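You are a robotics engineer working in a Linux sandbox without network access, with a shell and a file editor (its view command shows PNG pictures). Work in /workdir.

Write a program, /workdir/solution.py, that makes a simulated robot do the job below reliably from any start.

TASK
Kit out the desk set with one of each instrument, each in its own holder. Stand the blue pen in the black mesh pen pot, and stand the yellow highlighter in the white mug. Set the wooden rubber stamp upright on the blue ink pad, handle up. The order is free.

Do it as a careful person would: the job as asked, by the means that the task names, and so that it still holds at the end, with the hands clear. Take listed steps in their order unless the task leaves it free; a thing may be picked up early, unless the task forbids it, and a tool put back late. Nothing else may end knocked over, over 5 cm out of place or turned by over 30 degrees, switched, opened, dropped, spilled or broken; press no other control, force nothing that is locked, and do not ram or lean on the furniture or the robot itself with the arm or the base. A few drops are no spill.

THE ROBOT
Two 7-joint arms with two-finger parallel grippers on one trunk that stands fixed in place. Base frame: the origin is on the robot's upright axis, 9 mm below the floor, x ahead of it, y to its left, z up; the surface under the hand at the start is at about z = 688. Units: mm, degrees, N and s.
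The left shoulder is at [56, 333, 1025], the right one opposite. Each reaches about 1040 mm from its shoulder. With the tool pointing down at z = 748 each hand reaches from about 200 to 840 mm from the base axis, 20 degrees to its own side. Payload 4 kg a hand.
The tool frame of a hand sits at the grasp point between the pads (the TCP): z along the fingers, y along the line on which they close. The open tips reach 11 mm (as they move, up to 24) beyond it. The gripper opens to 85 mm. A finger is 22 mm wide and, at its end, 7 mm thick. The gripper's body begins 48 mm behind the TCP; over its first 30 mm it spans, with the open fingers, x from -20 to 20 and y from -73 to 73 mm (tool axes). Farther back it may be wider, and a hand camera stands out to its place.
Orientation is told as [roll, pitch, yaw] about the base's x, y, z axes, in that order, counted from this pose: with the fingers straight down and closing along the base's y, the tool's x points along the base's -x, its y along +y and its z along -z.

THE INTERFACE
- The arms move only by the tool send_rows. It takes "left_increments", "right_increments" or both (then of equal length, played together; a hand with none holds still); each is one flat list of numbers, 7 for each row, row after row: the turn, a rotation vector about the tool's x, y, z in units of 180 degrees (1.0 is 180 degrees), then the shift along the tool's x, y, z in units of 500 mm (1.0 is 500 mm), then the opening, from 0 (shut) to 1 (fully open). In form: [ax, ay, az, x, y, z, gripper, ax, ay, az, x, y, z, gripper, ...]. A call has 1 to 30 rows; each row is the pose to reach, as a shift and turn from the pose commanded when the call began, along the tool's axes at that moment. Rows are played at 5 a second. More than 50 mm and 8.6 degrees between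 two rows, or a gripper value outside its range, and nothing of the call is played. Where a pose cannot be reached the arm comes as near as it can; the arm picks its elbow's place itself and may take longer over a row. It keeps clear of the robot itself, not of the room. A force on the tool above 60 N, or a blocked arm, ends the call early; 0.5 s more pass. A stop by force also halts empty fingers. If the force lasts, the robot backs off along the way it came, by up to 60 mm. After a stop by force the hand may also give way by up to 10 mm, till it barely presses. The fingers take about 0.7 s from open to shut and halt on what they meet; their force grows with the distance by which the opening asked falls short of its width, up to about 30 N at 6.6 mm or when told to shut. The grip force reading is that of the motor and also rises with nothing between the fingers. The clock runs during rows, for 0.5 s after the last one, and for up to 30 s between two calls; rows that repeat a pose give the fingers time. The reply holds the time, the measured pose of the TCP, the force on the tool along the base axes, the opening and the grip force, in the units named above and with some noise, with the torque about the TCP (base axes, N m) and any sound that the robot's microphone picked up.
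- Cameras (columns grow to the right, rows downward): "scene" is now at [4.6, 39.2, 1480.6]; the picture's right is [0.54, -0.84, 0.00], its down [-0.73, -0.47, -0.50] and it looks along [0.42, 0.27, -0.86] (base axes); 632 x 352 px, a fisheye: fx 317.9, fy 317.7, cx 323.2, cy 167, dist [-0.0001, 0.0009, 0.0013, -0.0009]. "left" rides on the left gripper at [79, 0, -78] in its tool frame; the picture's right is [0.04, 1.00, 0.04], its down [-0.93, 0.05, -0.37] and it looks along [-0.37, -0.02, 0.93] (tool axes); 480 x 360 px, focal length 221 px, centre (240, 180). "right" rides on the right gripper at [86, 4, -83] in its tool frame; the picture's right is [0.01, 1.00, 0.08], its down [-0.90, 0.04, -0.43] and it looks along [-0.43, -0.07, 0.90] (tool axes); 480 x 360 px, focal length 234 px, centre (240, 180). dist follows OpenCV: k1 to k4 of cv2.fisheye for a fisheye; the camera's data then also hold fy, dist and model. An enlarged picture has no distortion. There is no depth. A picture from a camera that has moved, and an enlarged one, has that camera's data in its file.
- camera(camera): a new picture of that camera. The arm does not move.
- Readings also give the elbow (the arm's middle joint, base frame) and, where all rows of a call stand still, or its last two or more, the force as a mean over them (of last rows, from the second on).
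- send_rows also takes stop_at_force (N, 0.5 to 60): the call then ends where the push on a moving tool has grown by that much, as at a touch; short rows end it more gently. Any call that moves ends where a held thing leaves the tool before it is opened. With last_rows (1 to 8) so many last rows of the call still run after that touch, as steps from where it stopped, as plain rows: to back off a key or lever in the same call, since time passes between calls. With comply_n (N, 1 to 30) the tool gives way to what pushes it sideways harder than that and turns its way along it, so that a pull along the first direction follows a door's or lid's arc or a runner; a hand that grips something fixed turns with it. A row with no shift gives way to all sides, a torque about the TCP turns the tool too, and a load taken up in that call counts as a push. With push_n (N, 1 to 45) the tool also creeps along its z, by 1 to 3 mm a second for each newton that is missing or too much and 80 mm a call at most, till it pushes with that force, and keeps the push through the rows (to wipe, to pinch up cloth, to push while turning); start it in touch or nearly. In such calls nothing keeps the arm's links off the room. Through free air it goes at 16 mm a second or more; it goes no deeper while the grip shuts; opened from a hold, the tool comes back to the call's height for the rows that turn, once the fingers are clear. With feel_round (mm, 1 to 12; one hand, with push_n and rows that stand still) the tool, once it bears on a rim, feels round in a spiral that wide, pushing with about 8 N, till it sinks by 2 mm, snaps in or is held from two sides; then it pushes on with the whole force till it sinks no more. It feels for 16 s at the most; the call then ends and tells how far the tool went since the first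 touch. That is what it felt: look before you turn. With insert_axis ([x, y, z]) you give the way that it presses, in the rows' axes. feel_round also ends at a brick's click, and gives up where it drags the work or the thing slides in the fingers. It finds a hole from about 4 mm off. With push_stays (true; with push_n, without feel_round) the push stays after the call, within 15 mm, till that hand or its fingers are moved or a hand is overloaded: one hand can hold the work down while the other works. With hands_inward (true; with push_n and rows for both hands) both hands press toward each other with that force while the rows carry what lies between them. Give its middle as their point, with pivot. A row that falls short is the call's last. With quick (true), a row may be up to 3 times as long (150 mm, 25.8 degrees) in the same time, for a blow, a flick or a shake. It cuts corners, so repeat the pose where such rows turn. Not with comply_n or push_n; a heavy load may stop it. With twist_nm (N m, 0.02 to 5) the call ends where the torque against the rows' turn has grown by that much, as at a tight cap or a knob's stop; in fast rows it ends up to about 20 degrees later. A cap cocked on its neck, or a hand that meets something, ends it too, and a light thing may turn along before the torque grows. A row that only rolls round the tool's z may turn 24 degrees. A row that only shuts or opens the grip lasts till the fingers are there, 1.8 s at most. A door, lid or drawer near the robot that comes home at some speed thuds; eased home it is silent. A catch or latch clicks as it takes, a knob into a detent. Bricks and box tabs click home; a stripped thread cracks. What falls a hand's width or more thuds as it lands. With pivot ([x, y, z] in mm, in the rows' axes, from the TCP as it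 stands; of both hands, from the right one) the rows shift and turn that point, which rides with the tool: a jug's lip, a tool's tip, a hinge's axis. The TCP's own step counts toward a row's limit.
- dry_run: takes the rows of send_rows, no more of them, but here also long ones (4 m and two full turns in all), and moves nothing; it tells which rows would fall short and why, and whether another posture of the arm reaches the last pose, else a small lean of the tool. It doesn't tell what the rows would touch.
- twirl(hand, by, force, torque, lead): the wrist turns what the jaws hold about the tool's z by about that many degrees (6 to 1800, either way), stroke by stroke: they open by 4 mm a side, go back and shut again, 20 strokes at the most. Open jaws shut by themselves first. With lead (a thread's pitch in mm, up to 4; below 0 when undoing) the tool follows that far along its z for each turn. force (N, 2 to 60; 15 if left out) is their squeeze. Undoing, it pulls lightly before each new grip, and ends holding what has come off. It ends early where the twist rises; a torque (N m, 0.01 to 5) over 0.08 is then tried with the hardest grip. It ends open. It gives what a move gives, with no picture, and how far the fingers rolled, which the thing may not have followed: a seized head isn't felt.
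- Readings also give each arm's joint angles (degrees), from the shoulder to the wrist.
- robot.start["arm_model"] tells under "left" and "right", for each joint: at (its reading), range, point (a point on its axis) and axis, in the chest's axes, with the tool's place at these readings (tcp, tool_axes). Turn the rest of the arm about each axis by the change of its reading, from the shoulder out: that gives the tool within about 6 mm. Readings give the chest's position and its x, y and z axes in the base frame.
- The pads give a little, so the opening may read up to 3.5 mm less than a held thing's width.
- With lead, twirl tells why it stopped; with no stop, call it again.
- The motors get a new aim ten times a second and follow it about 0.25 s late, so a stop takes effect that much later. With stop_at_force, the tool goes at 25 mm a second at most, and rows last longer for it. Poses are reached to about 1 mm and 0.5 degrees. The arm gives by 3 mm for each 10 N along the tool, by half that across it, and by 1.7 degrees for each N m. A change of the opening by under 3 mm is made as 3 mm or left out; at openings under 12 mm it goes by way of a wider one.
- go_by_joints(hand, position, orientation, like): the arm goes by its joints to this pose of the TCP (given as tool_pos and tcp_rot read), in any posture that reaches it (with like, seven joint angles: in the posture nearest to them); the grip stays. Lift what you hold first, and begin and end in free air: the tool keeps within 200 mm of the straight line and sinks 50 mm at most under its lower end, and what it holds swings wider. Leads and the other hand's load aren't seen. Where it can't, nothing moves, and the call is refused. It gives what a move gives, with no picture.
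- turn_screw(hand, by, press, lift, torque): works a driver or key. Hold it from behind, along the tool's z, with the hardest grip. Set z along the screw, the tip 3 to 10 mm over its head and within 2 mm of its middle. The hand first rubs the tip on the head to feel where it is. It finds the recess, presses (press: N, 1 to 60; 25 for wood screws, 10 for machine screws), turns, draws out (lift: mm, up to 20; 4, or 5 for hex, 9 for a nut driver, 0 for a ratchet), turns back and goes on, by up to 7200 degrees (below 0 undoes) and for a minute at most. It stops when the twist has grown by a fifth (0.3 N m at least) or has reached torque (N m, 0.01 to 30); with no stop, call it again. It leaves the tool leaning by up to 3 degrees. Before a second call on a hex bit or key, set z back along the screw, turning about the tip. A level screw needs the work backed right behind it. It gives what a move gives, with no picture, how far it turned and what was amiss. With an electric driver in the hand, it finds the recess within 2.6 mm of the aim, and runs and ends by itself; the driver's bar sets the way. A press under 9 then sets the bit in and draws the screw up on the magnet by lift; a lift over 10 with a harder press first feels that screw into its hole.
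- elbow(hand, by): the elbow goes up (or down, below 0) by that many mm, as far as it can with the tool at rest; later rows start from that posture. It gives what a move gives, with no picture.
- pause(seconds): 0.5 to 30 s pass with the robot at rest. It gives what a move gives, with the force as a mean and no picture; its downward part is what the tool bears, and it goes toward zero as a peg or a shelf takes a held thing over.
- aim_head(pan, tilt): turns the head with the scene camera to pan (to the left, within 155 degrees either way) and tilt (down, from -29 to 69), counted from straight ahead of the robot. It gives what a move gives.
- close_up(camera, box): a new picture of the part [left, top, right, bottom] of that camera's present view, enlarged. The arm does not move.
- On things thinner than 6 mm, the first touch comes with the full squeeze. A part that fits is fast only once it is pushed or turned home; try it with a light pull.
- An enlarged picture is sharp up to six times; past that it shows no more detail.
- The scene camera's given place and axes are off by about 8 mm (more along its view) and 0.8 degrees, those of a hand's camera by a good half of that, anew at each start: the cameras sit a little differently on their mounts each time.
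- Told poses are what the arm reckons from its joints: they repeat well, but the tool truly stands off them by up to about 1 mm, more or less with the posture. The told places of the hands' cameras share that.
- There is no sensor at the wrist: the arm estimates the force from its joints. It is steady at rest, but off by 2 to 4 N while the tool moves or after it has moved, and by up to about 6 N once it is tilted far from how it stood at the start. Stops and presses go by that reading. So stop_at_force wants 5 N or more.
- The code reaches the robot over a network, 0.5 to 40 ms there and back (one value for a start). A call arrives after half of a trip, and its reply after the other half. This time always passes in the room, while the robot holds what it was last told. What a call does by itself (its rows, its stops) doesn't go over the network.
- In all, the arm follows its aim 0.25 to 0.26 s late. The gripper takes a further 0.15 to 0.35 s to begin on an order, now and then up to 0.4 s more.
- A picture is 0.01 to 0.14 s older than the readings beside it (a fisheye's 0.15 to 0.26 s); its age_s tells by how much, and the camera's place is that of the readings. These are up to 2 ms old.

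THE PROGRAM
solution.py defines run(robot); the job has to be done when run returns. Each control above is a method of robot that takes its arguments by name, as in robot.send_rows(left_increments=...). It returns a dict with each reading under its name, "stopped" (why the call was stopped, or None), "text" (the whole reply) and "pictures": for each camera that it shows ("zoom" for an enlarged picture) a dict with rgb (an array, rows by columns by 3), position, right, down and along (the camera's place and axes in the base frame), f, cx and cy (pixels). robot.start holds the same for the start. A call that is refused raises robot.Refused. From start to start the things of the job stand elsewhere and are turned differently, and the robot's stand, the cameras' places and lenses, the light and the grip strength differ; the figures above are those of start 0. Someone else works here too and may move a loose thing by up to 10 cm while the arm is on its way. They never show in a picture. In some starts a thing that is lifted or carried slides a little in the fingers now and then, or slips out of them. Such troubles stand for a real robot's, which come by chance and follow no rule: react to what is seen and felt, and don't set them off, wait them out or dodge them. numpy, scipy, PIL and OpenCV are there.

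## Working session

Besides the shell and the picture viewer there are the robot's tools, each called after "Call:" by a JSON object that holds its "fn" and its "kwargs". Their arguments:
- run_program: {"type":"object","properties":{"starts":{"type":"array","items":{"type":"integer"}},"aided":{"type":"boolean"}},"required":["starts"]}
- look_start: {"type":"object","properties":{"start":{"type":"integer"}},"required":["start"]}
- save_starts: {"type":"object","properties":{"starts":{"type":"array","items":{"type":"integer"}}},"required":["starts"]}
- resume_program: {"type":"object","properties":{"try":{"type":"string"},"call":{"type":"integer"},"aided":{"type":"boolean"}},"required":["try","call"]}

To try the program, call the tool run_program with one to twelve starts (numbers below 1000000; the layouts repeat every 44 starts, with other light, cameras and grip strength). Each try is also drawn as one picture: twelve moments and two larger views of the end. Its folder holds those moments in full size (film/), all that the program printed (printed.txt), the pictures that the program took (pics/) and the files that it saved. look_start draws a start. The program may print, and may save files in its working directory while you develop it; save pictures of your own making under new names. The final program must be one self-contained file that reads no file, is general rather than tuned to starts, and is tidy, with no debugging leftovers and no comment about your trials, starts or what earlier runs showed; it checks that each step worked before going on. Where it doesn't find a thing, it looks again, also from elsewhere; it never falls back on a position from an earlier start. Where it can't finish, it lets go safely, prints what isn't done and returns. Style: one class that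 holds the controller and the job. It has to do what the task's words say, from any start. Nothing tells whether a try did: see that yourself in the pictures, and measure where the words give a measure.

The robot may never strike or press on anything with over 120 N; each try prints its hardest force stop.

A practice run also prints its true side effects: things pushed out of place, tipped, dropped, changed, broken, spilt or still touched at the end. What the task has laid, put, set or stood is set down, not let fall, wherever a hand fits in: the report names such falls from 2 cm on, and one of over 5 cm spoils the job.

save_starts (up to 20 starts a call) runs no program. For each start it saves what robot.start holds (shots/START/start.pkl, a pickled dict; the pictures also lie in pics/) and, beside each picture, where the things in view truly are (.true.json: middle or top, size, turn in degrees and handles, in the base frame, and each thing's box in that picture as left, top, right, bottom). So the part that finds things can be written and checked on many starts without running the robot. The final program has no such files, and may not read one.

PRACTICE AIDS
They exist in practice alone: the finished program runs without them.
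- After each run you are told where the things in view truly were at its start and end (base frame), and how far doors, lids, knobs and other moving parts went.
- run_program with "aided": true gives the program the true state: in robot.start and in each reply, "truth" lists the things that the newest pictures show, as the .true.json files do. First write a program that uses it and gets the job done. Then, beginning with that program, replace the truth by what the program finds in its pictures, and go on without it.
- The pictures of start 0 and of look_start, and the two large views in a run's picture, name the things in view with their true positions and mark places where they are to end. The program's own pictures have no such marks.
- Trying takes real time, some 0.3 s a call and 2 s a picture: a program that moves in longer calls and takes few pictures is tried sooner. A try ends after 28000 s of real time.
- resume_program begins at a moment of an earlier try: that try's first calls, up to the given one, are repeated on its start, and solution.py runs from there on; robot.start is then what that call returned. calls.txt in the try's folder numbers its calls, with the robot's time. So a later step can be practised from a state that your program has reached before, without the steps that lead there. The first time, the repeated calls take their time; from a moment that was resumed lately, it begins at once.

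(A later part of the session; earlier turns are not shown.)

```bash
cd /workdir && cat src/b_ctrl.py src/c_map.py
```

```text
class DeskKitter:
    """The controller and the job."""

    def __init__(self, robot):
        self.robot = robot
        self.readings = robot.start
        self.arms = {hand: read_arm(robot.start, hand) for hand in SIDE}
        self.commanded = {hand: self.pose(hand) for hand in SIDE}
        self.opening = {hand: FULLY_OPEN for hand in SIDE}
        self.held = {hand: None for hand in SIDE}  # the held thing, in the tool's frame
        self.mount_error = {camera: np.zeros(6) for camera in (*SIDE, "scene")}
        self.top = None  # the cabinet top: its height, yaw, and its front and back along that yaw
        self.things = {}
        self.obstacles = {}

    # ------------------------------------------------------------ readings

    def pose(self, hand):
        turned = Rotation.from_euler("xyz", self.readings[f"{hand}_tcp_rot"], degrees=True)
        return np.array(self.readings[f"{hand}_tool_pos"]), turned.as_matrix() @ FINGERS_DOWN

    def joints(self, hand):
        return np.array(self.readings[f"{hand}_joint angles"])

    def gap(self, hand):
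        return float(np.clip(self.readings[f"{hand}_finger_gap"], 0, FULLY_OPEN))

    def body(self, hand):
        """Centres and radii of the balls that fill an arm as it stands."""
        arm = self.arms[hand]
        centres, radii = arm_balls(arm, self.joints(hand), hand_balls(arm, self.gap(hand)))
        return centres[0] + self.pose(hand)[0] - forward(arm, self.joints(hand))[0], radii

    # ------------------------------------------------------------ cameras

    def view_from(self, camera, picture):
        """A picture as brightness and white-balanced colour, with what the robot hides marked."""
        smooth = blur(picture["rgb"], 0.8) + 5
        red, blue = (np.log(smooth[..., k] / smooth[..., 1]) for k in (0, 2))
        greyish = (np.abs(red) < 0.25) & (np.abs(blue + 0.07) < 0.3) & (smooth[..., 1] > 45)
        if greyish.any():
            red, blue = red - np.median(red[greyish]), blue - np.median(blue[greyish])
        view = Record(camera=camera, told_place=np.array(picture["position"], float),
                      told_axes=np.column_stack([picture[k] for k in ("right", "down", "along")]),
                      f=picture["f"], centre=np.array([picture["cx"], picture["cy"]]) - 0.5,
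                      grey=np.log(smooth.mean(axis=2) + 10), chroma=np.hypot(red, blue),
                      hue=np.degrees(np.arctan2(blue, red)), clear=np.ones(red.shape, np.float32),
                      bodies=[self.body(hand) for hand in SIDE])
        self.locate_view(view)
        return view

    @staticmethod
    def corrected(view, error):
        twist = Rotation.from_rotvec(error[3:], degrees=True).as_matrix()
        return changed(view, place=view.told_place + view.told_axes @ error[:3],
                       axes=view.told_axes @ twist)

    def locate_view(self, view):
        """Applies what is known of the camera's mount error to a view."""
        true = self.corrected(view, self.mount_error[view.camera])
        view.place, view.axes = true.place, true.axes
        view.clear[:] = 1
        for hand, (centres, radii) in zip(SIDE, view.bodies):
            radii = radii + (0 if hand == view.camera else 6)
            depth = (centres - view.place) @ view.axes[:, 2]
            ahead = depth > radii + 10
            for (x, y), radius in zip(project(view, centres[ahead]), (radii / depth)[ahead]):
                cv2.circle(view.clear, (round(x), round(y)), round(radius * view.f), 0, -1)

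    def snap(self, hand):
        return self.view_from(hand, self.robot.camera(camera=hand)["pictures"][hand])

    def zoom(self, camera, point, radius):
        """A list with an enlarged view of the ball round a point; empty if that is out of sight."""
        picture = self.robot.start["pictures"][camera]
        if camera == "scene":
            sight = point - picture["position"]
            tilt = np.degrees(np.arcsin(-unit(sight)[2]))
            self.readings = self.robot.aim_head(pan=float(heading(sight)),
                                                tilt=float(np.clip(tilt, -25, 68)))
            local = np.linalg.norm(sight) * turn([1, 0, 0], -max(tilt - 68, 0))[:, 2]
        else:
            arm, (tcp, tool) = self.arms[camera], self.pose(camera)
            axes = np.column_stack([picture[k] for k in ("right", "down", "along")])
            local = ((point - tcp) @ tool - arm.camera) @ arm.tool.T @ axes
        if local[2] < 30:
            return []
        size = np.array(picture["rgb"].shape[1::-1], float)
        middle = np.array([picture["cx"], picture["cy"]]) + picture["f"] * local[:2] / local[2]
        if np.any(middle < 0) or np.any(middle > size):
            return []
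        half = np.clip(picture["f"] * radius / local[2], 32, size[1] / 2)
        half = half * np.array([1 if camera == "scene" else 4 / 3, 1])
        middle = np.clip(middle, half, size - half)
        box = np.clip(np.r_[middle - half, middle + half], 0, np.r_[size, size])
        reply = self.robot.close_up(camera=camera, box=box.tolist())
        return [self.view_from(camera, reply["pictures"]["zoom"])]

    def finger_edges(self, hand, view):
        """Finds the edges of the open pads in a view: their points, pixels and pixel normals."""
        tcp, tool = self.pose(hand)
        half, tip = self.gap(hand) / 2, finger_reach(self.gap(hand))
        edges = [([-11, half, tip - 30], [-11, half, tip - 4]), ([-7, half, tip], [7, half, tip]),
                 ([10.2, half + 1, tip - 0.8], [10.2, half + 6, tip - 0.8])]
        points, normals = [], []
        for side, ends in product((-1, 1), edges):
            line = tcp + (np.linspace(*ends, 10) * [1, side, 1]) @ tool.T
            first, last = project(view, line[[0, -1]])
            normal = unit((last - first)[::-1] * [1, -1])
            inside = project(view, tcp + tool @ [0, side * (half + 3), tip - 18])
            points.append(line)
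            normals.append(np.tile(normal * np.sign(normal @ (first - inside)), (10, 1)))
        points, normals = np.vstack(points), np.vstack(normals)

        def contrast(pixels, width):
            grey = blur(view.grey, width / 1.5)
            return sample(grey, pixels + width * normals) - sample(grey, pixels - width * normals)

        shift = np.zeros(3)
        for span, step, width in ((14, 1.0, 3.0), (1.5, 0.25, 1.5)):
            steps = np.arange(-span, span + step / 2, step)
            shifts = shift + corners(steps, steps, 1.4 * steps) @ view.axes.T
            score = np.tanh(contrast(project(view, points + shifts[:, None]), width) / 0.3)
            shift = shifts[score.mean(axis=1).argmax()]
        pixels = project(view, points + shift)
        offsets = np.arange(-4, 4.1, 0.25)
        profile = contrast(pixels + offsets[:, None, None] * normals, 1.5)
        sharp = profile.max(axis=0) > 0.08
        pixels = pixels + offsets[profile.argmax(axis=0), None] * normals
        return Record(view=view, points=points[sharp], pixels=pixels[sharp], normals=normals[sharp])

    def calibrate(self, fingers, spot):
        """Finds the cameras' mount errors together with the ink pad's rectangle.

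        Each hand camera must see its own fingers where they are, and all cameras the same pad.
        """
        cameras = list(self.mount_error)
        spread = np.concatenate([np.array([4, 4, 6, 0.4, 0.4, 0.4]) * (1 if c in SIDE else 2)
                                 for c in cameras])
        rims = []
        for view, line in spot.sightings:
            closed = np.vstack([line, line[:1]])
            run = np.r_[0, np.cumsum(np.linalg.norm(np.diff(closed, axis=0), axis=1))]
            even = np.linspace(0, run[-1], 48, endpoint=False)
            rims.append((view, np.column_stack([np.interp(even, run, c) for c in closed.T])))

        def misfit(values):
            errors = dict(zip(cameras, (values[6:] * spread).reshape(-1, 6)))
            place, yaw, half = values[:3], values[3], values[4:6]
            terms = []
            for edges in fingers:
                view = self.corrected(edges.view, errors[edges.view.camera])
                off = np.sum((project(view, edges.points) - edges.pixels) * edges.normals, axis=1)
                terms.append(off / view.f * 250)
            for view, rim in rims:
                view = self.corrected(view, errors[view.camera])
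                flat = ((onto_level(view, rim, place[2]) - place) @ turn(UP, yaw))[:, :2]
                off = (np.abs(flat) - half).max(axis=1)
                terms.append((off - 0.9 * off.mean()) / (1 + 1 / pixels_per_mm(view, place)))
            terms = np.concatenate(terms)
            return np.r_[np.sign(terms) * np.sqrt(np.log1p(terms ** 2)), values[6:]]

        known = np.concatenate([self.mount_error[c] for c in cameras]) / spread
        first = np.r_[spot.place, spot.yaw, spot.length / 2, spot.width / 2, known]
        values = least_squares(misfit, first, x_scale="jac", ftol=1e-5, max_nfev=60).x
        self.mount_error = dict(zip(cameras, (values[6:] * spread).reshape(-1, 6)))
        self.things[PAD] = Record(name=PAD, place=values[:3], axes=turn(UP, values[3]),
                                  half=values[4:6])

    # ------------------------------------------------------------ finding things

    def on_top(self, points, margin=0.0):
        """Whether points lie between the cabinet's front edge and the wall."""
        depth = points @ turn(UP, self.top.yaw)[:, 0]
        return (depth > self.top.front + margin) & (depth < self.top.back - margin)

    def find_top(self, views):
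        """The cabinet top: a strip round the pad, paler than the floor and darker than the wall."""
        pad, step = self.things[PAD].place, 4
        height = pad[2] - PAD_TOP
        grid = level_grid([650, 0, height], 0, 600, 640, step)
        rise, count = 0.0, 0.0
        for view in views:
            grey, seen = level_picture(view, grid)
            rise = rise + seen * np.tanh(np.gradient(blur(grey, 1.5), axis=0) / 0.04)
            count = count + seen
        rise = rise / np.maximum(count, 1)
        depths, best = np.arange(150, 1150, 2.0), (-np.inf,)
        for yaw in np.arange(-25, 25.1, 0.5):
            ahead, across = turn(UP, yaw)[:2, :2].T
            lines = depths[:, None, None] * ahead + np.arange(-560, 561, 8)[:, None] * across
            score = sample(rise, ((lines - grid[0, 0, :2]) / step)[..., ::-1]).mean(axis=1)
            front, back = depths[:, None], depths[None]
            valid = (np.abs(back - front - 450) < 90) & (front < pad[:2] @ ahead - 60)
            valid &= back > pad[:2] @ ahead + 60
            score = np.sqrt(np.maximum(score, 0))
            total = valid * (score[:, None] + score[None])
            near, far = np.unravel_index(total.argmax(), total.shape)
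            best = max(best, (total.max(), yaw, depths[near], depths[far]))
        _, yaw, front, back = best
        self.top = Record(height=height, yaw=yaw, front=front, back=back)
        strip = [corners(span, (-2000, 2000), [0]) @ turn(UP, yaw).T
                 for span in ((front - 40, back), (back - 12, back + 900))]
        self.obstacles["cabinet"] = [prism(strip[0], height)]
        self.obstacles["wall"] = [prism(strip[1], 3000)]

    def rim_evidence(self, name, views, x, y, radius):
        rim = circle(1.0, count=60)
        middle = np.array([x, y, self.top.height + TRAY_FLOOR + CUP_SLENDERNESS * radius - 1])
        points = middle + rim * (radius - 1.7)
        return line_evidence(views, points, rim, 3.5, 1 if name == MUG else -1).mean()

    def find_cup(self, name, views, middle, reach, radii=np.arange(31, 49, 0.75)):
        """Finds the mug's pale rim or the pen pot's dark rim; returns how clearly it shows."""
        sign, step = (1 if name == MUG else -1), 1.5
        foot, best = self.top.height + TRAY_FLOOR, (-np.inf,)
        for radius in radii:
            level = [*middle[:2], foot + CUP_SLENDERNESS * radius]
            grid = level_grid(level, 0, reach + radius, reach + radius, step)
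            ring = np.linalg.norm(level_grid([0, 0, 0], 0, radius + 4, radius + 4, step), axis=2)
            ring = np.exp(-0.5 * ((ring - radius + 1.7) / step) ** 2)
            lines = 0.0
            for view in views:
                grey, seen = level_picture(view, grid)
                lines = lines + seen * np.tanh(sign * (blur(grey, 0.8) - blur(grey, 3)) / 0.1)
            score = cv2.filter2D(lines, -1, ring / ring.sum())
            best = max(best, (score.max(), *grid.reshape(-1, 3)[score.argmax(), :2], radius))
        first = np.array(best[1:])
        fit = minimize(lambda values: -self.rim_evidence(name, views, *values), first,
                       method="Nelder-Mead", options={"xatol": 0.05, "fatol": 1e-3,
                                                      "initial_simplex": first + np.eye(4, 3)})
        x, y, radius = fit.x
        radius = float(np.clip(radius, min(radii), max(radii)))
        return Record(name=name, place=np.array([x, y, foot]), radius=radius,
                      rim=foot + CUP_SLENDERNESS * radius, match=-fit.fun)

    def find_handle(self, mug, views):
        """The direction in which the mug's handle, a pale arch, stands out."""
        arch = np.array([[1.2, 0, 2.02], [1.4, 0, 2.02], [1.6, 0, 1.95], [1.75, 0, 1.8]])
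        frames = turn(UP, np.arange(0, 360, 4))
        points = mug.place + (arch * mug.radius) @ frames.transpose(0, 2, 1)
        score = line_evidence(views, points, frames[:, None, :, 1], 11, 1).mean(axis=1)
        return frames[score.argmax(), :, 0]

    def note_cup(self, cup):
        self.things[cup.name] = cup
        self.obstacles[cup.name] = [prism(cup.place + circle(cup.radius), cup.rim)]
        if cup.name == MUG:
            arch = cup.place + np.outer([1, 1.8], cup.handle) * cup.radius
            self.obstacles["handle"] = [prism(arch, cup.rim - 10, 8)]

    def find_tray(self, views):
        """Fits the rim of the tray round the pad: two sides, a back, and a front that is cut low."""
        pad = self.things[PAD]
        side, back = np.linspace(-0.47, 0.47, 30), np.linspace(-0.45, 0.45, 24) * TRAY_WIDTH
        stubs = np.outer([-1, 1], np.linspace(0.4, 0.48, 6)).ravel() * TRAY_WIDTH
        rim = np.vstack([corners(side, [-TRAY_WIDTH / 2, TRAY_WIDTH / 2], [TRAY_HEIGHT]),
                         corners([-0.5], back, [TRAY_HEIGHT]), corners([0.5], stubs, [TRAY_HEIGHT])])
        normals = np.where(np.abs(rim[:, :1]) == 0.5, [1, 0, 0], [0, 1, 0]) * np.sign(rim)

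        def evidence(x, y, yaw, length):
            axes = turn(UP, yaw)
            points = [x, y, self.top.height] + (rim * length - normals) @ axes.T
            return line_evidence(views, points, normals @ axes.T, 2.5, 1).mean()

        step, guesses = 2.5, []
        for length, skew in product(np.arange(290, 421, 6), np.arange(-8, 8.1, 2)):
            yaw = heading(pad.axes[:, 0]) + skew
            grid = level_grid([*pad.place[:2], self.top.height + TRAY_HEIGHT * length], yaw,
                              370, 270, step)
            lines = np.zeros((2, *grid.shape[:2]), np.float32)
            for view in views:
                grey, seen = level_picture(view, grid)
                for k, shape in enumerate(((9, 1), (1, 9))):
                    streak = cv2.blur(grey, shape)
                    lines[k] += seen * np.tanh((streak - cv2.blur(streak, (5, 5))) / 0.05)
            reach = np.array([60, 44])
            cells = np.round(rim[:, :2] * length / step).astype(int)
            cells += np.array(grid.shape[:2]) // 2 - reach
            score = sum(lines[abs(normal[1]), x:x + 2 * reach[0] + 1, y:y + 2 * reach[1] + 1]
                        for (x, y), normal in zip(cells, normals))
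            cells = np.array(grid.shape[:2]) - 1 - 2 * reach - cells
            mirror = sum(lines[abs(normal[1]), x:x + 2 * reach[0] + 1, y:y + 2 * reach[1] + 1]
                         for (x, y), normal in zip(cells, normals))
            for scores, flip in ((score, 0), (mirror, 180)):
                cell = np.unravel_index(scores.argmax(), scores.shape)
                place = pad.place[:2] + turn(UP, yaw)[:2, :2] @ (cell - reach) * step
                guesses.append((scores.max(), *place, yaw + flip, length))
        fits = [minimize(lambda values: -evidence(*values), guess[1:], method="Nelder-Mead",
                         options={"xatol": 0.1, "fatol": 1e-3,
                                  "initial_simplex": guess[1:] + np.eye(5, 4) * [2, 2, 1, 4]})
                for guess in sorted(guesses)[-8:]]
        best = min(fits, key=lambda fit: fit.fun)
        x, y, yaw, length = best.x
        self.things["tray"] = tray = Record(place=np.array([x, y, self.top.height]), size=length,
                                            axes=turn(UP, yaw), match=-best.fun)
        edge, high = TRAY_WIDTH / 2 - 0.004, self.top.height + TRAY_HEIGHT * length
        walls = [corners([-0.496], (-edge, edge), [0])]
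        for sign in (-1, 1):
            walls += [corners((-0.496, 0.496), [sign * edge], [0]),
                      corners([0.496], (sign * edge, sign * 0.7 * edge), [0])]
        self.obstacles["tray"] = [prism(on_thing(tray, wall), high, 1.5) for wall in walls]
        lip = on_thing(tray, corners([0.496], (-edge, edge), [0]))
        self.obstacles["tray"].append(prism(lip, self.top.height + 0.06 * length, 1.5))

    def find_clutter(self, scans):
        """Maps what else stands on the top: the blue file, the sponge, and anything tall."""
        views, height = sum(scans, []), self.top.height
        grid = level_grid([600, 0, height], 0, 450, 1150, 4)
        blue, count = 0.0, 0.0
        for view in views:
            pixels = project(view, grid)
            seen = sample(view.clear, pixels) > 0.99
            blue = blue + seen * sample(colour_mask(view, BLUE, 4), pixels)
            count = count + seen
        covered = ((count > 0) & (blue > 0.7 * count) & self.on_top(grid)).astype(np.uint8)
        blocks = [prism(grid[line[:, 1].astype(int), line[:, 0].astype(int)], height + 355, 3)
                  for line in outlines(cv2.morphologyEx(covered, cv2.MORPH_OPEN, disc(3)), 110)]
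        for spot in triangulate(SPONGE, views, lambda place: 10 < place[2] - height < 50, 6)[:1]:
            view, line = min(spot.sightings, key=lambda s: np.linalg.norm(s[0].place - spot.place))
            blocks.append(prism(onto_level(view, line, spot.place[2]), spot.place[2] + 6, 2))
        levels = height + np.r_[-700, -450, -300, -200, -130, -80, -40, np.arange(-12, 370, 6)]
        points = np.vstack([stereo_points(scan[k], (scan[k - 1], scan[k + 1]), levels)
                            for scan in scans for k in range(1, len(scan) - 1)] + [np.zeros((0, 3))])
        points = points[self.on_top(points, 15) & (points[:, 2] > height + 125)]
        for block in blocks:
            points = points[prism_distance(block, points) > 25]
        self.tall = points
        if len(points):
            tree = cKDTree(points[:, :2])
            _, group = connected_components(tree.sparse_distance_matrix(tree, 18))
            for label in np.flatnonzero(np.bincount(group) > 40):
                cluster = points[group == label]
                blocks.append(prism(cluster, cluster[:, 2].max() + 10, 12))
        self.obstacles["clutter"] = blocks

    def spot_of(self, name, views):
        """Where the views show a patch like the thing on the cabinet top, or None."""
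        def allowed(place):
            return self.on_top(place, -20) and -8 < place[2] - self.top.height < 150

        def likeness(spot):
            slender = spot.length / spot.width
            return len(spot.support) * (slender < 3 if name == STAMP else slender > 3.5)

        spots = triangulate(name, views, allowed, 9 if name == STAMP else 6)
        return max([spot for spot in spots if likeness(spot)], key=likeness, default=None)

    def measure(self, name, spot, views):
        """The pose and size of a thing at a spot, whichever way it stands or lies."""
        known = self.things.get(name)
        stretch = 0.0 if known else 0.1
        if name in ROD:
            start, end = ROD[name].coloured
            size = known.size if known else (spot.length - 3) / (end - start)
            axes = turn(UP, spot.yaw)
            rod = Record(name=name, place=spot.place - axes[:, 0] * size * (start + end) / 2,
                         axes=axes, size=size)
            rod = fit_outline(rod, views, (9, 9, 9), (0, 20, 20), stretch, axes, spot.place, 14)
            return max(rod, turned_round(rod), key=lambda way: mark_evidence(way, views))
        size = known.size if known else 78.0
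        guesses = []
        for lying, span in ((np.eye(3), 180), (turn([1, 0, 0], 90), 360), (turn([0, 1, 0], 108), 360)):
            for axes in turn(UP, np.arange(0, span, 15)) @ lying:
                stamp = Record(name=name, place=spot.place - 0.42 * size * axes[:, 2], axes=axes,
                               size=size)
                guesses.append(stamp)
        masks = [mask_near(view, guesses[0], 25) for view in views]
        guesses.sort(key=lambda stamp: -sum(overlap(v, stamp, m) for v, m in zip(views, masks)))
        fits = [fit_outline(stamp, views, (9, 9, 9), (8, 8, 20), stretch) for stamp in guesses[:2]]
        stamp = max(fits, key=lambda fit: fit.match)
        if stamp.axes[2, 2] > 0.99:
            upright = changed(stamp, axes=turn(UP, heading(stamp.axes[:, 0])))
            stamp = fit_outline(upright, views, (5, 5, 5), (0, 0, 10), stretch)
        return stamp
```

```bash
cd /workdir && cat dev/off.py dev/off2.py dev/data.py dev/mont.py dev/summ.py; cat solution.py
```

```text
from data import *
import types,os
def build():
    src=''.join(open(f).read() for f in sorted(glob.glob('/workdir/src/[a-y]_*.py')))
    m=types.ModuleType('sol'); open('/tmp/sol.py','w').write(src); exec(compile(src,'/tmp/sol.py','exec'),m.__dict__); return m
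S=build()
def setup(d):
    V,T=load(d); k=int(d.split('start')[1]); st=pickle.load(open(f'/workdir/shots/{k}/start.pkl','rb'))
    K=S.DeskKitter(types.SimpleNamespace(start=st,Refused=KeyError)); W=[]; F=[]
    for p in V:
        if 'dist' in p: continue
        K.readings=p['state']; v=K.view_from(p['cam'],p); v.tag=p['tag']; v.rgb=p['rgb']; W.append(v)
        if v.tag=='fingers': F.append(K.finger_edges(v.camera,v))
    return K,W,F,T,k
def calibrated(d):
    K,W,F,T,k=setup(d)
    ok=lambda p:550<p[2]<950
    sp=S.triangulate(S.PAD,[v for v in W if v.tag.endswith('pad_top') or v.tag=='scenezoom'],ok,12)
    K.calibrate(F,sp[0])
    for v in W: K.locate_view(v)
    return K,W,T,k
if __name__=='__main__':
  for d in RUNS:
    t=time.time(); K,W,F,T,k=setup(d); t1=time.time()
    ok=lambda p:550<p[2]<950
    c=S.triangulate(S.PAD,[v for v in W if v.tag in('start','park')],ok,12)
    sp=S.triangulate(S.PAD,[v for v in W if v.tag.endswith('pad_top') or v.tag=='scenezoom'],ok,12); tp=T['ink pad_top']
    K.calibrate(F,sp[0]); p=K.things[S.PAD]
    print(k,[len(x.support) for x in c],[len(x.support) for x in sp],sp[0].place-tp['top'],'->',p.place-tp['top'],p.half*2-tp['size'],round(S.wrap(2*(S.heading(p.axes[:,0])-tp['yaw']))/2,1),round(p.place[2]-T['pen']['foot_top_z'][0],1),K.mount_error['left'],K.mount_error['right'],round(t1-t,1),round(time.time()-t1,1))
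from off import *
out=[]
for d in RUNS:
    K,W,T,k=calibrated(d); zt=T['pen']['foot_top_z'][0]; t=[time.time()]
    K.find_top([v for v in W if v.tag in('start','park','sceneside')]); e=K.top
    wide=[v for v in W if v.tag in('start','park','scan','low')]
    K.find_top(wide); t.append(time.time())
    print(k,'top',round(K.top.height-zt,1),(e.yaw,e.front,e.back)==0 or np.array([e.yaw,e.front,e.back]),np.array([K.top.yaw,K.top.front,K.top.back,K.top.back-K.top.front]),end=' ')
    tv=sorted([v for v in W if v.tag.endswith('tray')],key=lambda v:np.linalg.norm(v.place-K.things[S.PAD].place))[:5]
    for n in(S.MUG,S.POT):
        c=K.find_cup(n,tv,K.things[S.PAD].place,280); u=T[n]; C=np.array(u['centre'])-rot('z',u['yaw'])[:,0]*(u['size'][0]-u['size'][1])/2
        print(n,np.r_[(c.place-C)[:2],c.radius-u['size'][1]/2,c.rim-u['foot_top_z'][1]],round(c.match,2),end=' ')
        if n==S.MUG: c.handle=K.find_handle(c,tv); print('h',round(S.heading(c.handle)-u['yaw']),end=' ')
        K.note_cup(c)
    t.append(time.time())
    K.find_tray(tv); r=K.things['tray']; u=T['out tray']; t.append(time.time())
    print('tray',np.r_[(r.place-u['centre'])[:2],r.size-u['size'][1],S.wrap(S.heading(r.axes[:,0])-u['yaw']+90)],round(r.match,2))
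    K.find_clutter([[v for v in W if v.tag in('park','scan') and v.camera==h] for h in S.SIDE]); t.append(time.time())
    for n,tn in((S.PEN,'pen'),(S.HIGHLIGHTER,'highlighter'),(S.STAMP,'rubber stamp')):
        sp=K.spot_of(n,wide); u=T[tn]
        if sp is None: print('   ',n,'NONE',end=''); continue
        vs=sorted([v for v in W if v.tag.endswith(':'+tn)],key=lambda v:np.linalg.norm(v.place-sp.place))[:3]
        th=K.measure(n,sp,vs); K.obstacles[n]=S.thing_prisms(th)
        dy=S.wrap(S.heading(th.axes[:,0])-u['yaw']); dy=S.wrap(2*dy)/2 if n==S.STAMP else dy
        print('   ',n,len(sp.support),np.r_[S.middle_of(th)-u['centre'],th.size-u['size'][2 if n==S.STAMP else 0],dy,np.degrees(th.axes[2,0])],round(th.match,2),end='')
    t.append(time.time()); print(np.diff(t))
    G=S.level_grid([600,0,zt],180,400,950,3); A=[]
    for v in wide:
        u=S.project(v,G); m=S.sample(v.clear,u)>.99; im=np.dstack([S.sample(v.rgb[...,c],u) for c in(2,1,0)]); im[~m]=np.nan; A.append(im)
    im=np.nan_to_num(np.nanmedian(A,0)*1.2).clip(0,255).astype(np.uint8)
    px=lambda P:np.round((G[0,0,:2]-np.array(P)[:,:2])[:,::-1]/3).astype(np.int32)
    for u in px(K.tall): cv2.circle(im,tuple(u),0,(0,255,255))
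    for n,bs in K.obstacles.items():
        for b in bs: cv2.polylines(im,[px(b.outline)],True,(0,0,255))
    for n in('surface cleaner','magazine file'):
        if n in T: u=T[n]; cv2.polylines(im,[px(u['centre']+(np.array([[1,1,0],[1,-1,0],[-1,-1,0],[-1,1,0]])*u['size']/2)@rot('z',u['yaw']).T)],True,(0,255,0))
    cv2.putText(im,f"{k} "+str([int(b.top-zt) for b in K.obstacles['clutter']]),(5,15),0,.5,(255,255,255)); out.append(im)
mont(out,3,'dev/m1.png')
import sys,glob,json; sys.path.insert(0,'/workdir/dev')
from base import *; from mont import mont
np.set_printoptions(precision=1,suppress=True,linewidth=200)
RUNS=sorted(glob.glob('/workdir/runs/009_*'),key=lambda s:int(s.split('start')[1]))
def load(d):
    L=pickle.load(open(d+'/log.pkl','rb')); V=[]
    for tag,cam,r,st in L:
        if tag=='truth': T=r; continue
        p=dict(list(r['pictures'].values())[0]); p.update(tag=tag,cam=cam,state=st); V.append(p)
    return V,T
import cv2,numpy as np,sys
def mont(files,cols,out,scale=1):
    ims=[cv2.imread(f) if isinstance(f,str) else f for f in files]
    h=max(i.shape[0] for i in ims);w=max(i.shape[1] for i in ims)
    rows=(len(ims)+cols-1)//cols
    M=np.zeros((rows*h,cols*w,3),np.uint8)
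    for k,i in enumerate(ims):
        M[k//cols*h:k//cols*h+i.shape[0],k%cols*w:k%cols*w+i.shape[1]]=i
    if scale!=1: M=cv2.resize(M,None,fx=scale,fy=scale,interpolation=cv2.INTER_AREA if scale<1 else cv2.INTER_CUBIC)
    cv2.imwrite(out,M)
if __name__=='__main__':
    mont(sys.argv[4:],int(sys.argv[2]),sys.argv[1],float(sys.argv[3]))
import json,glob,pickle,sys,os
import numpy as np
for s in sorted(int(x) for x in os.listdir('shots')):
    if len(sys.argv)>1 and s<int(sys.argv[1]): continue
    d=pickle.load(open(f'shots/{s}/start.pkl','rb'))
    T={}
    for f in glob.glob(f'shots/{s}/pics/*.true.json'):
        for t in json.load(open(f))['things']:
            T[t['name']+('_top' if 'top' in t else '')]=t
    I=lambda v:','.join(str(int(x)) for x in v)
    o=f"{s} L{I(d['left_tool_pos'])} R{I(d['right_tool_pos'])}"
    for k in sorted(T):
        t=T[k]
        if 'size' not in t: continue
        if k=='ink pad': continue
        o+=f" |{k[:5]} {I(t.get('centre',t.get('top')))} s{I(t['size'])} y{int(t['yaw'])}"+(f" TILT{t['tilt']}" if t.get('tilt') else '')
    print(o)
import numpy as np, cv2, pickle, time
from scipy.spatial.transform import Rotation as Rot
R0=np.diag([-1.,1,-1])
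def rot(ax,deg):
    return Rot.from_euler(ax,deg,degrees=True).as_matrix()
class B:
    def __init__(s,robot):
        s.r=robot; s.last=robot.start; s.cmd={h:s.pose(h) for h in('left','right')}; s.g={'left':1.,'right':1.}; s.log=[]
    def pose(s,h):
        return np.array(s.last[h+'_tool_pos'],float), rot('xyz',s.last[h+'_tcp_rot'])@R0
    def move(s,h,p=None,R=None,g=None,step=40,hold=0,**kw):
        p0,Ra=s.cmd[h]
        p=p0 if p is None else np.array(p,float); R=Ra if R is None else R
        if g is not None: s.g[h]=g
        rv=Rot.from_matrix(Ra.T@R).as_rotvec()
        n=int(max(1,np.ceil(np.linalg.norm(p-p0)/step),np.ceil(np.degrees(np.linalg.norm(rv))/8)))
        P=[(p0+(p-p0)*k/n,Ra@Rot.from_rotvec(rv*k/n).as_matrix()) for k in range(1,n+1)]
        P+= [P[-1]]*hold
        while P:
            c,P=P[:30],P[30:]; p0,Ra=s.cmd[h]; rows=[]
            for q,Q in c: rows+=list(Rot.from_matrix(Ra.T@Q).as_rotvec()/np.pi)+list(Ra.T@(q-p0)/500)+[s.g[h]]
            t=time.time()
            s.last=s.r.send_rows(**{h+'_increments':[float(x) for x in rows]},**kw); s.cmd[h]=c[-1]
            s.dt=time.time()-t
            if s.last['stopped']: s.cmd[h]=s.pose(h); break
        return s.last
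    def snap(s,cam,tag='',box=None):
        r=s.r.close_up(camera=cam,box=box) if box else s.r.camera(camera=cam)
        s.log.append((tag,cam,r,{k:v for k,v in s.last.items() if k!='pictures'})); return r
    def save(s): pickle.dump(s.log,open('log.pkl','wb'))
def proj(p,X):
    d=np.asarray(X,float)-p['position']; z=d@p['along']
    return np.stack([p['cx']+p['f']*(d@p['right'])/z,p['cy']+p['f']*(d@p['down'])/z],-1)
def zoom_at(b,cam,X,half,tag):
    p=b.r.camera(camera=cam)['pictures'][cam]
    u=proj(p,X); z=(np.array(X)-p['position'])@p['along']; h=half*p['f']/z
    h=min(h,180); u=np.clip(u,[h*4/3,h],[480-h*4/3,360-h])
    return b.snap(cam,tag,box=[float(u[0]-h*4/3),float(u[1]-h),float(u[0]+h*4/3),float(u[1]+h)])
def turn(axis, angle):
    x,y,z=axis; K=np.array([[0,-z,y],[z,0,-x],[-y,x,0]])
    a=np.radians(np.asarray(angle,float))[...,None,None]
    return np.eye(3)+np.sin(a)*K+(1-np.cos(a))*(K@K)
class Arm:
    def __init__(s,start,h):
        m=start['arm_model'][h]; C=np.array(start['chest axes']).T; c=np.array(start['chest position'])
        s.at=np.array(m['at']); s.rng=np.array(m['range']); s.pt=np.array(m['point'])@C.T+c
        s.ax=np.array(m['axis'])@C.T; s.ax/=np.linalg.norm(s.ax,axis=1)[:,None]
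        s.tcp=C@m['tcp']+c; s.R=C@np.array(m['tool_axes']).T
    def fk(s,q):
        q=np.atleast_2d(q); R=np.tile(np.eye(3),(len(q),1,1)); t=np.zeros((len(q),3)); P=[];A=[]
        for j in range(7):
            P.append(R@s.pt[j]+t); A.append(R@s.ax[j])
            R=R@turn(s.ax[j],q[:,j]-s.at[j]); t=P[-1]-R@s.pt[j]
        return R@s.tcp+t,R@s.R,np.stack(P,1),np.stack(A,1)
    def ik(s,p,R,q):
        q=np.atleast_2d(np.array(q,float)).copy()
        for i in range(80):
            a,Ra,P,A=s.fk(q)
            e=np.concatenate([(p-a)/300,Rot.from_matrix(R@Ra.transpose(0,2,1)).as_rotvec()],1)
            J=np.concatenate([np.cross(A,a[:,None]-P)/300,A],2).transpose(0,2,1); J[:,:,2]=0
            d=(J.transpose(0,2,1)@np.linalg.solve(J@J.transpose(0,2,1)+1e-3*np.eye(6),e[...,None]))[...,0]
            d=np.degrees(d); d*=np.minimum(1,15/np.abs(d).max(1).clip(1e-9))[:,None]; q+=d
        return (q+180)%360-180,np.linalg.norm(e,axis=1)
np.set_printoptions(precision=1,suppress=True)
Z=np.array([0,0,1.])
def frame(az,th):
    d=rot('z',az)[:,0]; th=np.radians(th)
    z=-np.cos(th)*Z+np.sin(th)*d; x=np.cos(th)*d+np.sin(th)*Z; return np.stack([x,np.cross(z,x),z],1)
def run(robot):
    b=B(robot); arms={h:Arm(robot.start,h) for h in('left','right')}
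    T={}
    def upd(r):
        for t in r.get('truth',[]): T[t['name']+('_top' if 'top' in t else '')]=t
    upd(robot.start)
    def go(h,p,R):
        q,e=arms[h].ik(np.array(p),R,[0,30,0,90,0,60,0]); qk=q[0]
        b.last=robot.go_by_joints(hand=h,position=[float(x) for x in p],orientation=Rot.from_matrix(R@R0).as_euler('xyz',degrees=True).tolist(),like=qk.tolist())
        if b.last['stopped']: print(b.last['stopped'])
        b.cmd[h]=(np.array(p,float),R)
    def zooms(h,p,tag,names):
        for n,half in names:
            if n not in T: continue
            X=np.array(T[n].get('centre',T[n].get('top'))); u=proj(p,X)
            if not(15<u[0]<465 and 15<u[1]<345): continue
            hh=min(180,max(30,half*p['f']/((X-p['position'])@p['along']))); u=np.clip(u,[hh*4/3,hh],[480-hh*4/3,360-hh])
            upd(b.snap(h,tag+':'+n,box=[float(u[0]-hh*4/3),float(u[1]-hh),float(u[0]+hh*4/3),float(u[1]+hh)]))
    ALL=[('ink pad_top',70),('out tray',190),('pen',100),('highlighter',90),('rubber stamp',70)]
    for h in arms:
        r=b.snap(h,'start'); p=r['pictures'][h]; o,R=b.pose(h)
        zoom_at(b,h,o+R@[0,0,5],52,'fingers')
        zooms(h,p,'start',ALL[:1])
    for h,s in(('left',1),('right',-1)):
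        p=b.cmd[h][0]; b.move(h,[min(p[0],400),p[1],1190])
    for h,s in sorted((('left',1),('right',-1)),key=lambda a:a[1]*b.cmd[a[0]][0][1]):
        go(h,[400,s*150,1190],frame(0,42))
    for h in arms:
        r=b.snap(h,'park'); upd(r); zooms(h,r['pictures'][h],'park',ALL)
    pad=T['ink pad_top']['top']; x=np.clip(pad[0]-150,380,560)
    for h,s in(('left',1),('right',-1)):
        for k,y in enumerate((230,310,390,470,550,630,710)):
            go(h,[x+(25 if k%2 else -25),s*y,1190],frame(s*max(0,y-390)*.06,40))
            r=b.snap(h,'scan'); upd(r)
            if k%2==0: zooms(h,r['pictures'][h],'scan',ALL)
        go(h,[x,s*380,1190],frame(0,30))
    for h,s in(('left',1),('right',-1)):
        y=pad[1]+70+s*90
        if s*y<-120: continue
        go(h,[x+40,y,pad[2]+(250 if -350<y<350 else 380)],frame(-s*25,30))
        r=b.snap(h,'low'); upd(r); zooms(h,r['pictures'][h],'low',ALL)
        go(h,[x,s*380,1190],frame(0,30))
    robot.aim_head(pan=float(np.degrees(np.arctan2(pad[1]+70,pad[0]))),tilt=55)
    upd(b.snap('scene','scene')); upd(b.snap('scene','scenezoom',box=[196,56,436,296]))
    for pan in(-45,45):
        robot.aim_head(pan=pan,tilt=45); upd(b.snap('scene','sceneside',box=[156,16,476,336]))
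    b.log.append(('truth',None,T,robot.start['arm_model']))
    b.save()
```

```bash
cd /workdir && python3 - <<'E'
s=open('src/c_map.py').read()
s=s.replace("lines[abs(normal[1]), x:x","lines[int(normal[1] != 0), x:x")
open('src/c_map.py','w').write(s)
E
time python3 -W ignore dev/off2.py
```

```text
1 top -0.3 [ -5.5 368.  816. ] [ -5.5 372.  814.  442. ] mug [1.  1.  0.7 1. ] 0.91 h -1 pen pot [ 1.6 -2.6  0.1 -1.4] 0.49 tray [ 1.4  0.5 -0.   0.3] 0.44
    pen NONE    highlighter 12 [ 1.1  0.1 -1.  -0.6 -0.1  0.4] 0.95    stamp 13 [ 1.  -0.9  0.6 -1.3 -1.5  0. ] 0.91[0.5 2.2 3.5 4.5 0.5]
3 top -0.8 [ -5.5 294.  770. ] [ -5.5 294.  770.  476. ] mug [-0.4 -0.2  0.4 -0.2] 0.86 h 0 pen pot [105.4 -51.3  -5.4 -15.5] 0.18 tray [-0.1 -0.6 -0.8 -0.4] 0.41
    pen 7 [ 0.1 -5.   2.4 -0.9 -1.   0.2] 0.85    highlighter 10 [ 0.4 -2.1 -3.3 -1.1 -0.1  0.3] 0.95    stamp 13 [-1.  -2.   2.7 -1.5 -0.8  0. ] 0.85[0.5 2.3 3.9 4.7 0.6]
4 top 0.7 [ -6. 370. 854.] [ -6. 372. 854. 482.] mug [-1.3  1.2  0.4  1.2] 0.9 h 1 pen pot [ 0.2 -3.  -0.4 -0.6] 0.49 tray [-1.  -0.1 -2.8  0.3] 0.44
    pen 8 [ 1.   0.4 -3.5  0.2 -0.3 -1.9] 0.91    highlighter 7 [-0.4  0.9 -0.7 -1.6 -0.   0. ] 0.96    stamp 8 [ 1.3  1.  -4.2 -0.5 -0.3  0. ] 0.92[0.6 1.2 1.7 4.4 0.6]
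5 top -0.7 [  2. 274. 718.] [  2. 278. 714. 436.] mug [0.4 2.  0.6 0.6] 0.91 h 1 pen pot [ 1.8 -1.5  0.2 -1.7] 0.52 tray [ 0.6  0.8 -0.8 -0.1] 0.57
    pen 14 [ 1.  -1.2 -0.4 -2.6 -0.4  0.1] 0.94    highlighter 10 [ 0.1 -0.9 -2.5 -0.4 -0.3  0.4] 0.92    stamp 5 [ 1.  -0.1 -2.6  0.4 -0.2  0. ] 0.81[0.6 2.3 3.3 4.1 0.5]
9 top 1.0 [  3.5 248.  732. ] [  3.5 250.  730.  480. ] mug [-0.3  1.   0.6  1.6] 0.9 h 0 pen pot [ 0.2 -2.7  0.  -0.2] 0.49 tray [-0.  -0.3 -2.1 -0.2] 0.5
    pen 5 [ 2.6  1.  -3.   0.4 -0.8  0.3] 0.92    highlighter 8 [-0.4 -0.1 -0.5 -1.9  0.1  0.3] 0.95    stamp 11 [ 0.8  0.3 -0.5 -0.9 -0.4  0. ] 0.91[0.5 2.  3.  3.8 0.5]
11 top 2.1 [  5. 310. 800.] [  5. 312. 800. 488.] mug [-0.9 -0.7  0.3  2.1] 0.89 h 0 pen pot [128.4   5.1  -5.4 -11.6] 0.29 tray [-0.  -1.2 -3.2  0.3] 0.54
    pen 9 [ 1.1 -0.9 -0.7 -5.7 -0.7 -0.5] 0.95    highlighter 4 [ 0.2 -2.2  2.8 -2.2 -0.5 -3.5] 0.88    stamp 6 [-0.1 -0.6  1.3  0.1  0.   0. ] 0.9[0.5 2.1 3.1 4.2 0.5]
12 top -2.0 [  6. 520. 952.] [  5.5 522.  946.  424. ] mug [-2.1 -0.4  0.5  0.1] 0.89 h 1 pen pot [-0.8 -0.9  0.1 -1.3] 0.51 tray [-1.8 -0.3 -0.6  0.1] 0.46
    pen 12 [-0.9 -1.2 -2.7 -0.1 -0.6 -0.5] 0.91    highlighter 13 [-2.4 -1.  -2.3 -0.6 -0.4  0.7] 0.95    stamp 15 [ 0.9 -0.5 -5.   0.3 -1.3  0. ] 0.87[0.5 1.1 1.5 4.2 0.6]
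22 top 0.4 [ -5.5 294.  770. ] [ -5.5 296.  772.  476. ] mug [-0.6  0.3  0.3  2. ] 0.87 h -1 pen pot [ 0.9 -3.3 -0.6 -1.3] 0.41 tray [ 0.1 -0.8 -1.6 -0.2] 0.52
    pen 3 [-0.9 -0.2  1.6 -0.2 -0.1 -0.5] 0.83    highlighter 5 [ 0.8 -0.3  0.7 -1.5  0.2 -0.6] 0.92    stamp 9 [ 1.2 -0.3 -2.9  2.  -0.2  0. ] 0.88[0.5 2.1 3.3 4.1 0.6]
23 top 0.3 [ -5.5 406.  890. ] [ -5.5 408.  892.  484. ] mug [-0.1  1.5  0.3  1.6] 0.9 h 0 pen pot [ 1.  -1.9 -0.1 -1.1] 0.51 tray [ 0.6 -0.  -2.1  0.5] 0.45
    pen 7 [ 1.4  1.8 -0.7 -1.2  0.3  0.4] 0.69    highlighter 4 [ 1.  -0.8 -1.1 -0.8 -0.2 -2.1] 0.87    stamp 9 [ 1.3  1.  -1.7 -2.4  0.1  0. ] 0.83[0.5 1.1 1.6 5.5 0.7]
24 top 1.6 [  1.5 288.  776. ] [  1.5 294.  776.  482. ] mug [-1.  -0.2  0.4  2.8] 0.91 h -2 pen pot [ 0.9 -0.9 -1.3 -1.6] 0.46 tray [-0.9 -0.7 -2.9  0.1] 0.43
    pen 8 [ 3.7 -1.2 -1.9 -1.3 -0.7  0.3] 0.82    highlighter 7 [ 0.5  0.4 -3.2  0.6  0.6  3.1] 0.96    stamp 8 [ 1.6 -0.7 -0.7 -2.3  1.1  0. ] 0.91[0.5 2.2 3.2 3.7 0.5]
25 top -0.5 [  4. 254. 686.] [  4. 258. 686. 428.] mug [-1.   2.9  0.7  1.1] 0.82 h 2 pen pot [ 0.8 -0.8  0.  -1.6] 0.43 tray [ 0.4  1.4 -0.7 -0.1] 0.4
    pen 12 [ 0.6 -0.9  2.3 -1.8 -0.2 -1.5] 0.85    highlighter NONE    stamp 9 [ 1.1  0.3 -2.5 -0.9 -0.3  0. ] 0.9[0.5 2.2 3.4 3.8 0.5]
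27 top -0.2 [  6.5 458.  900. ] [  6.5 460.  900.  440. ] mug [-0.6  1.   0.5  1.2] 0.91 h 1 pen pot [-0.8 -3.3  0.3  0.4] 0.52 tray [-0.4  0.3 -0.9  0.5] 0.54
    pen 5 [ 2.1  0.3  0.5 -1.3 -0.3 -0.3] 0.91    highlighter 6 [ 0.2  1.5 -1.4 -1.2  0.2  0.7] 0.95    stamp 8 [ 0.4 -0.2  1.8  2.5  0.1  0. ] 0.79[0.5 2.2 3.3 3.7 0.5]
real	2m20.947s
user	2m25.515s
sys	0m3.177s
```

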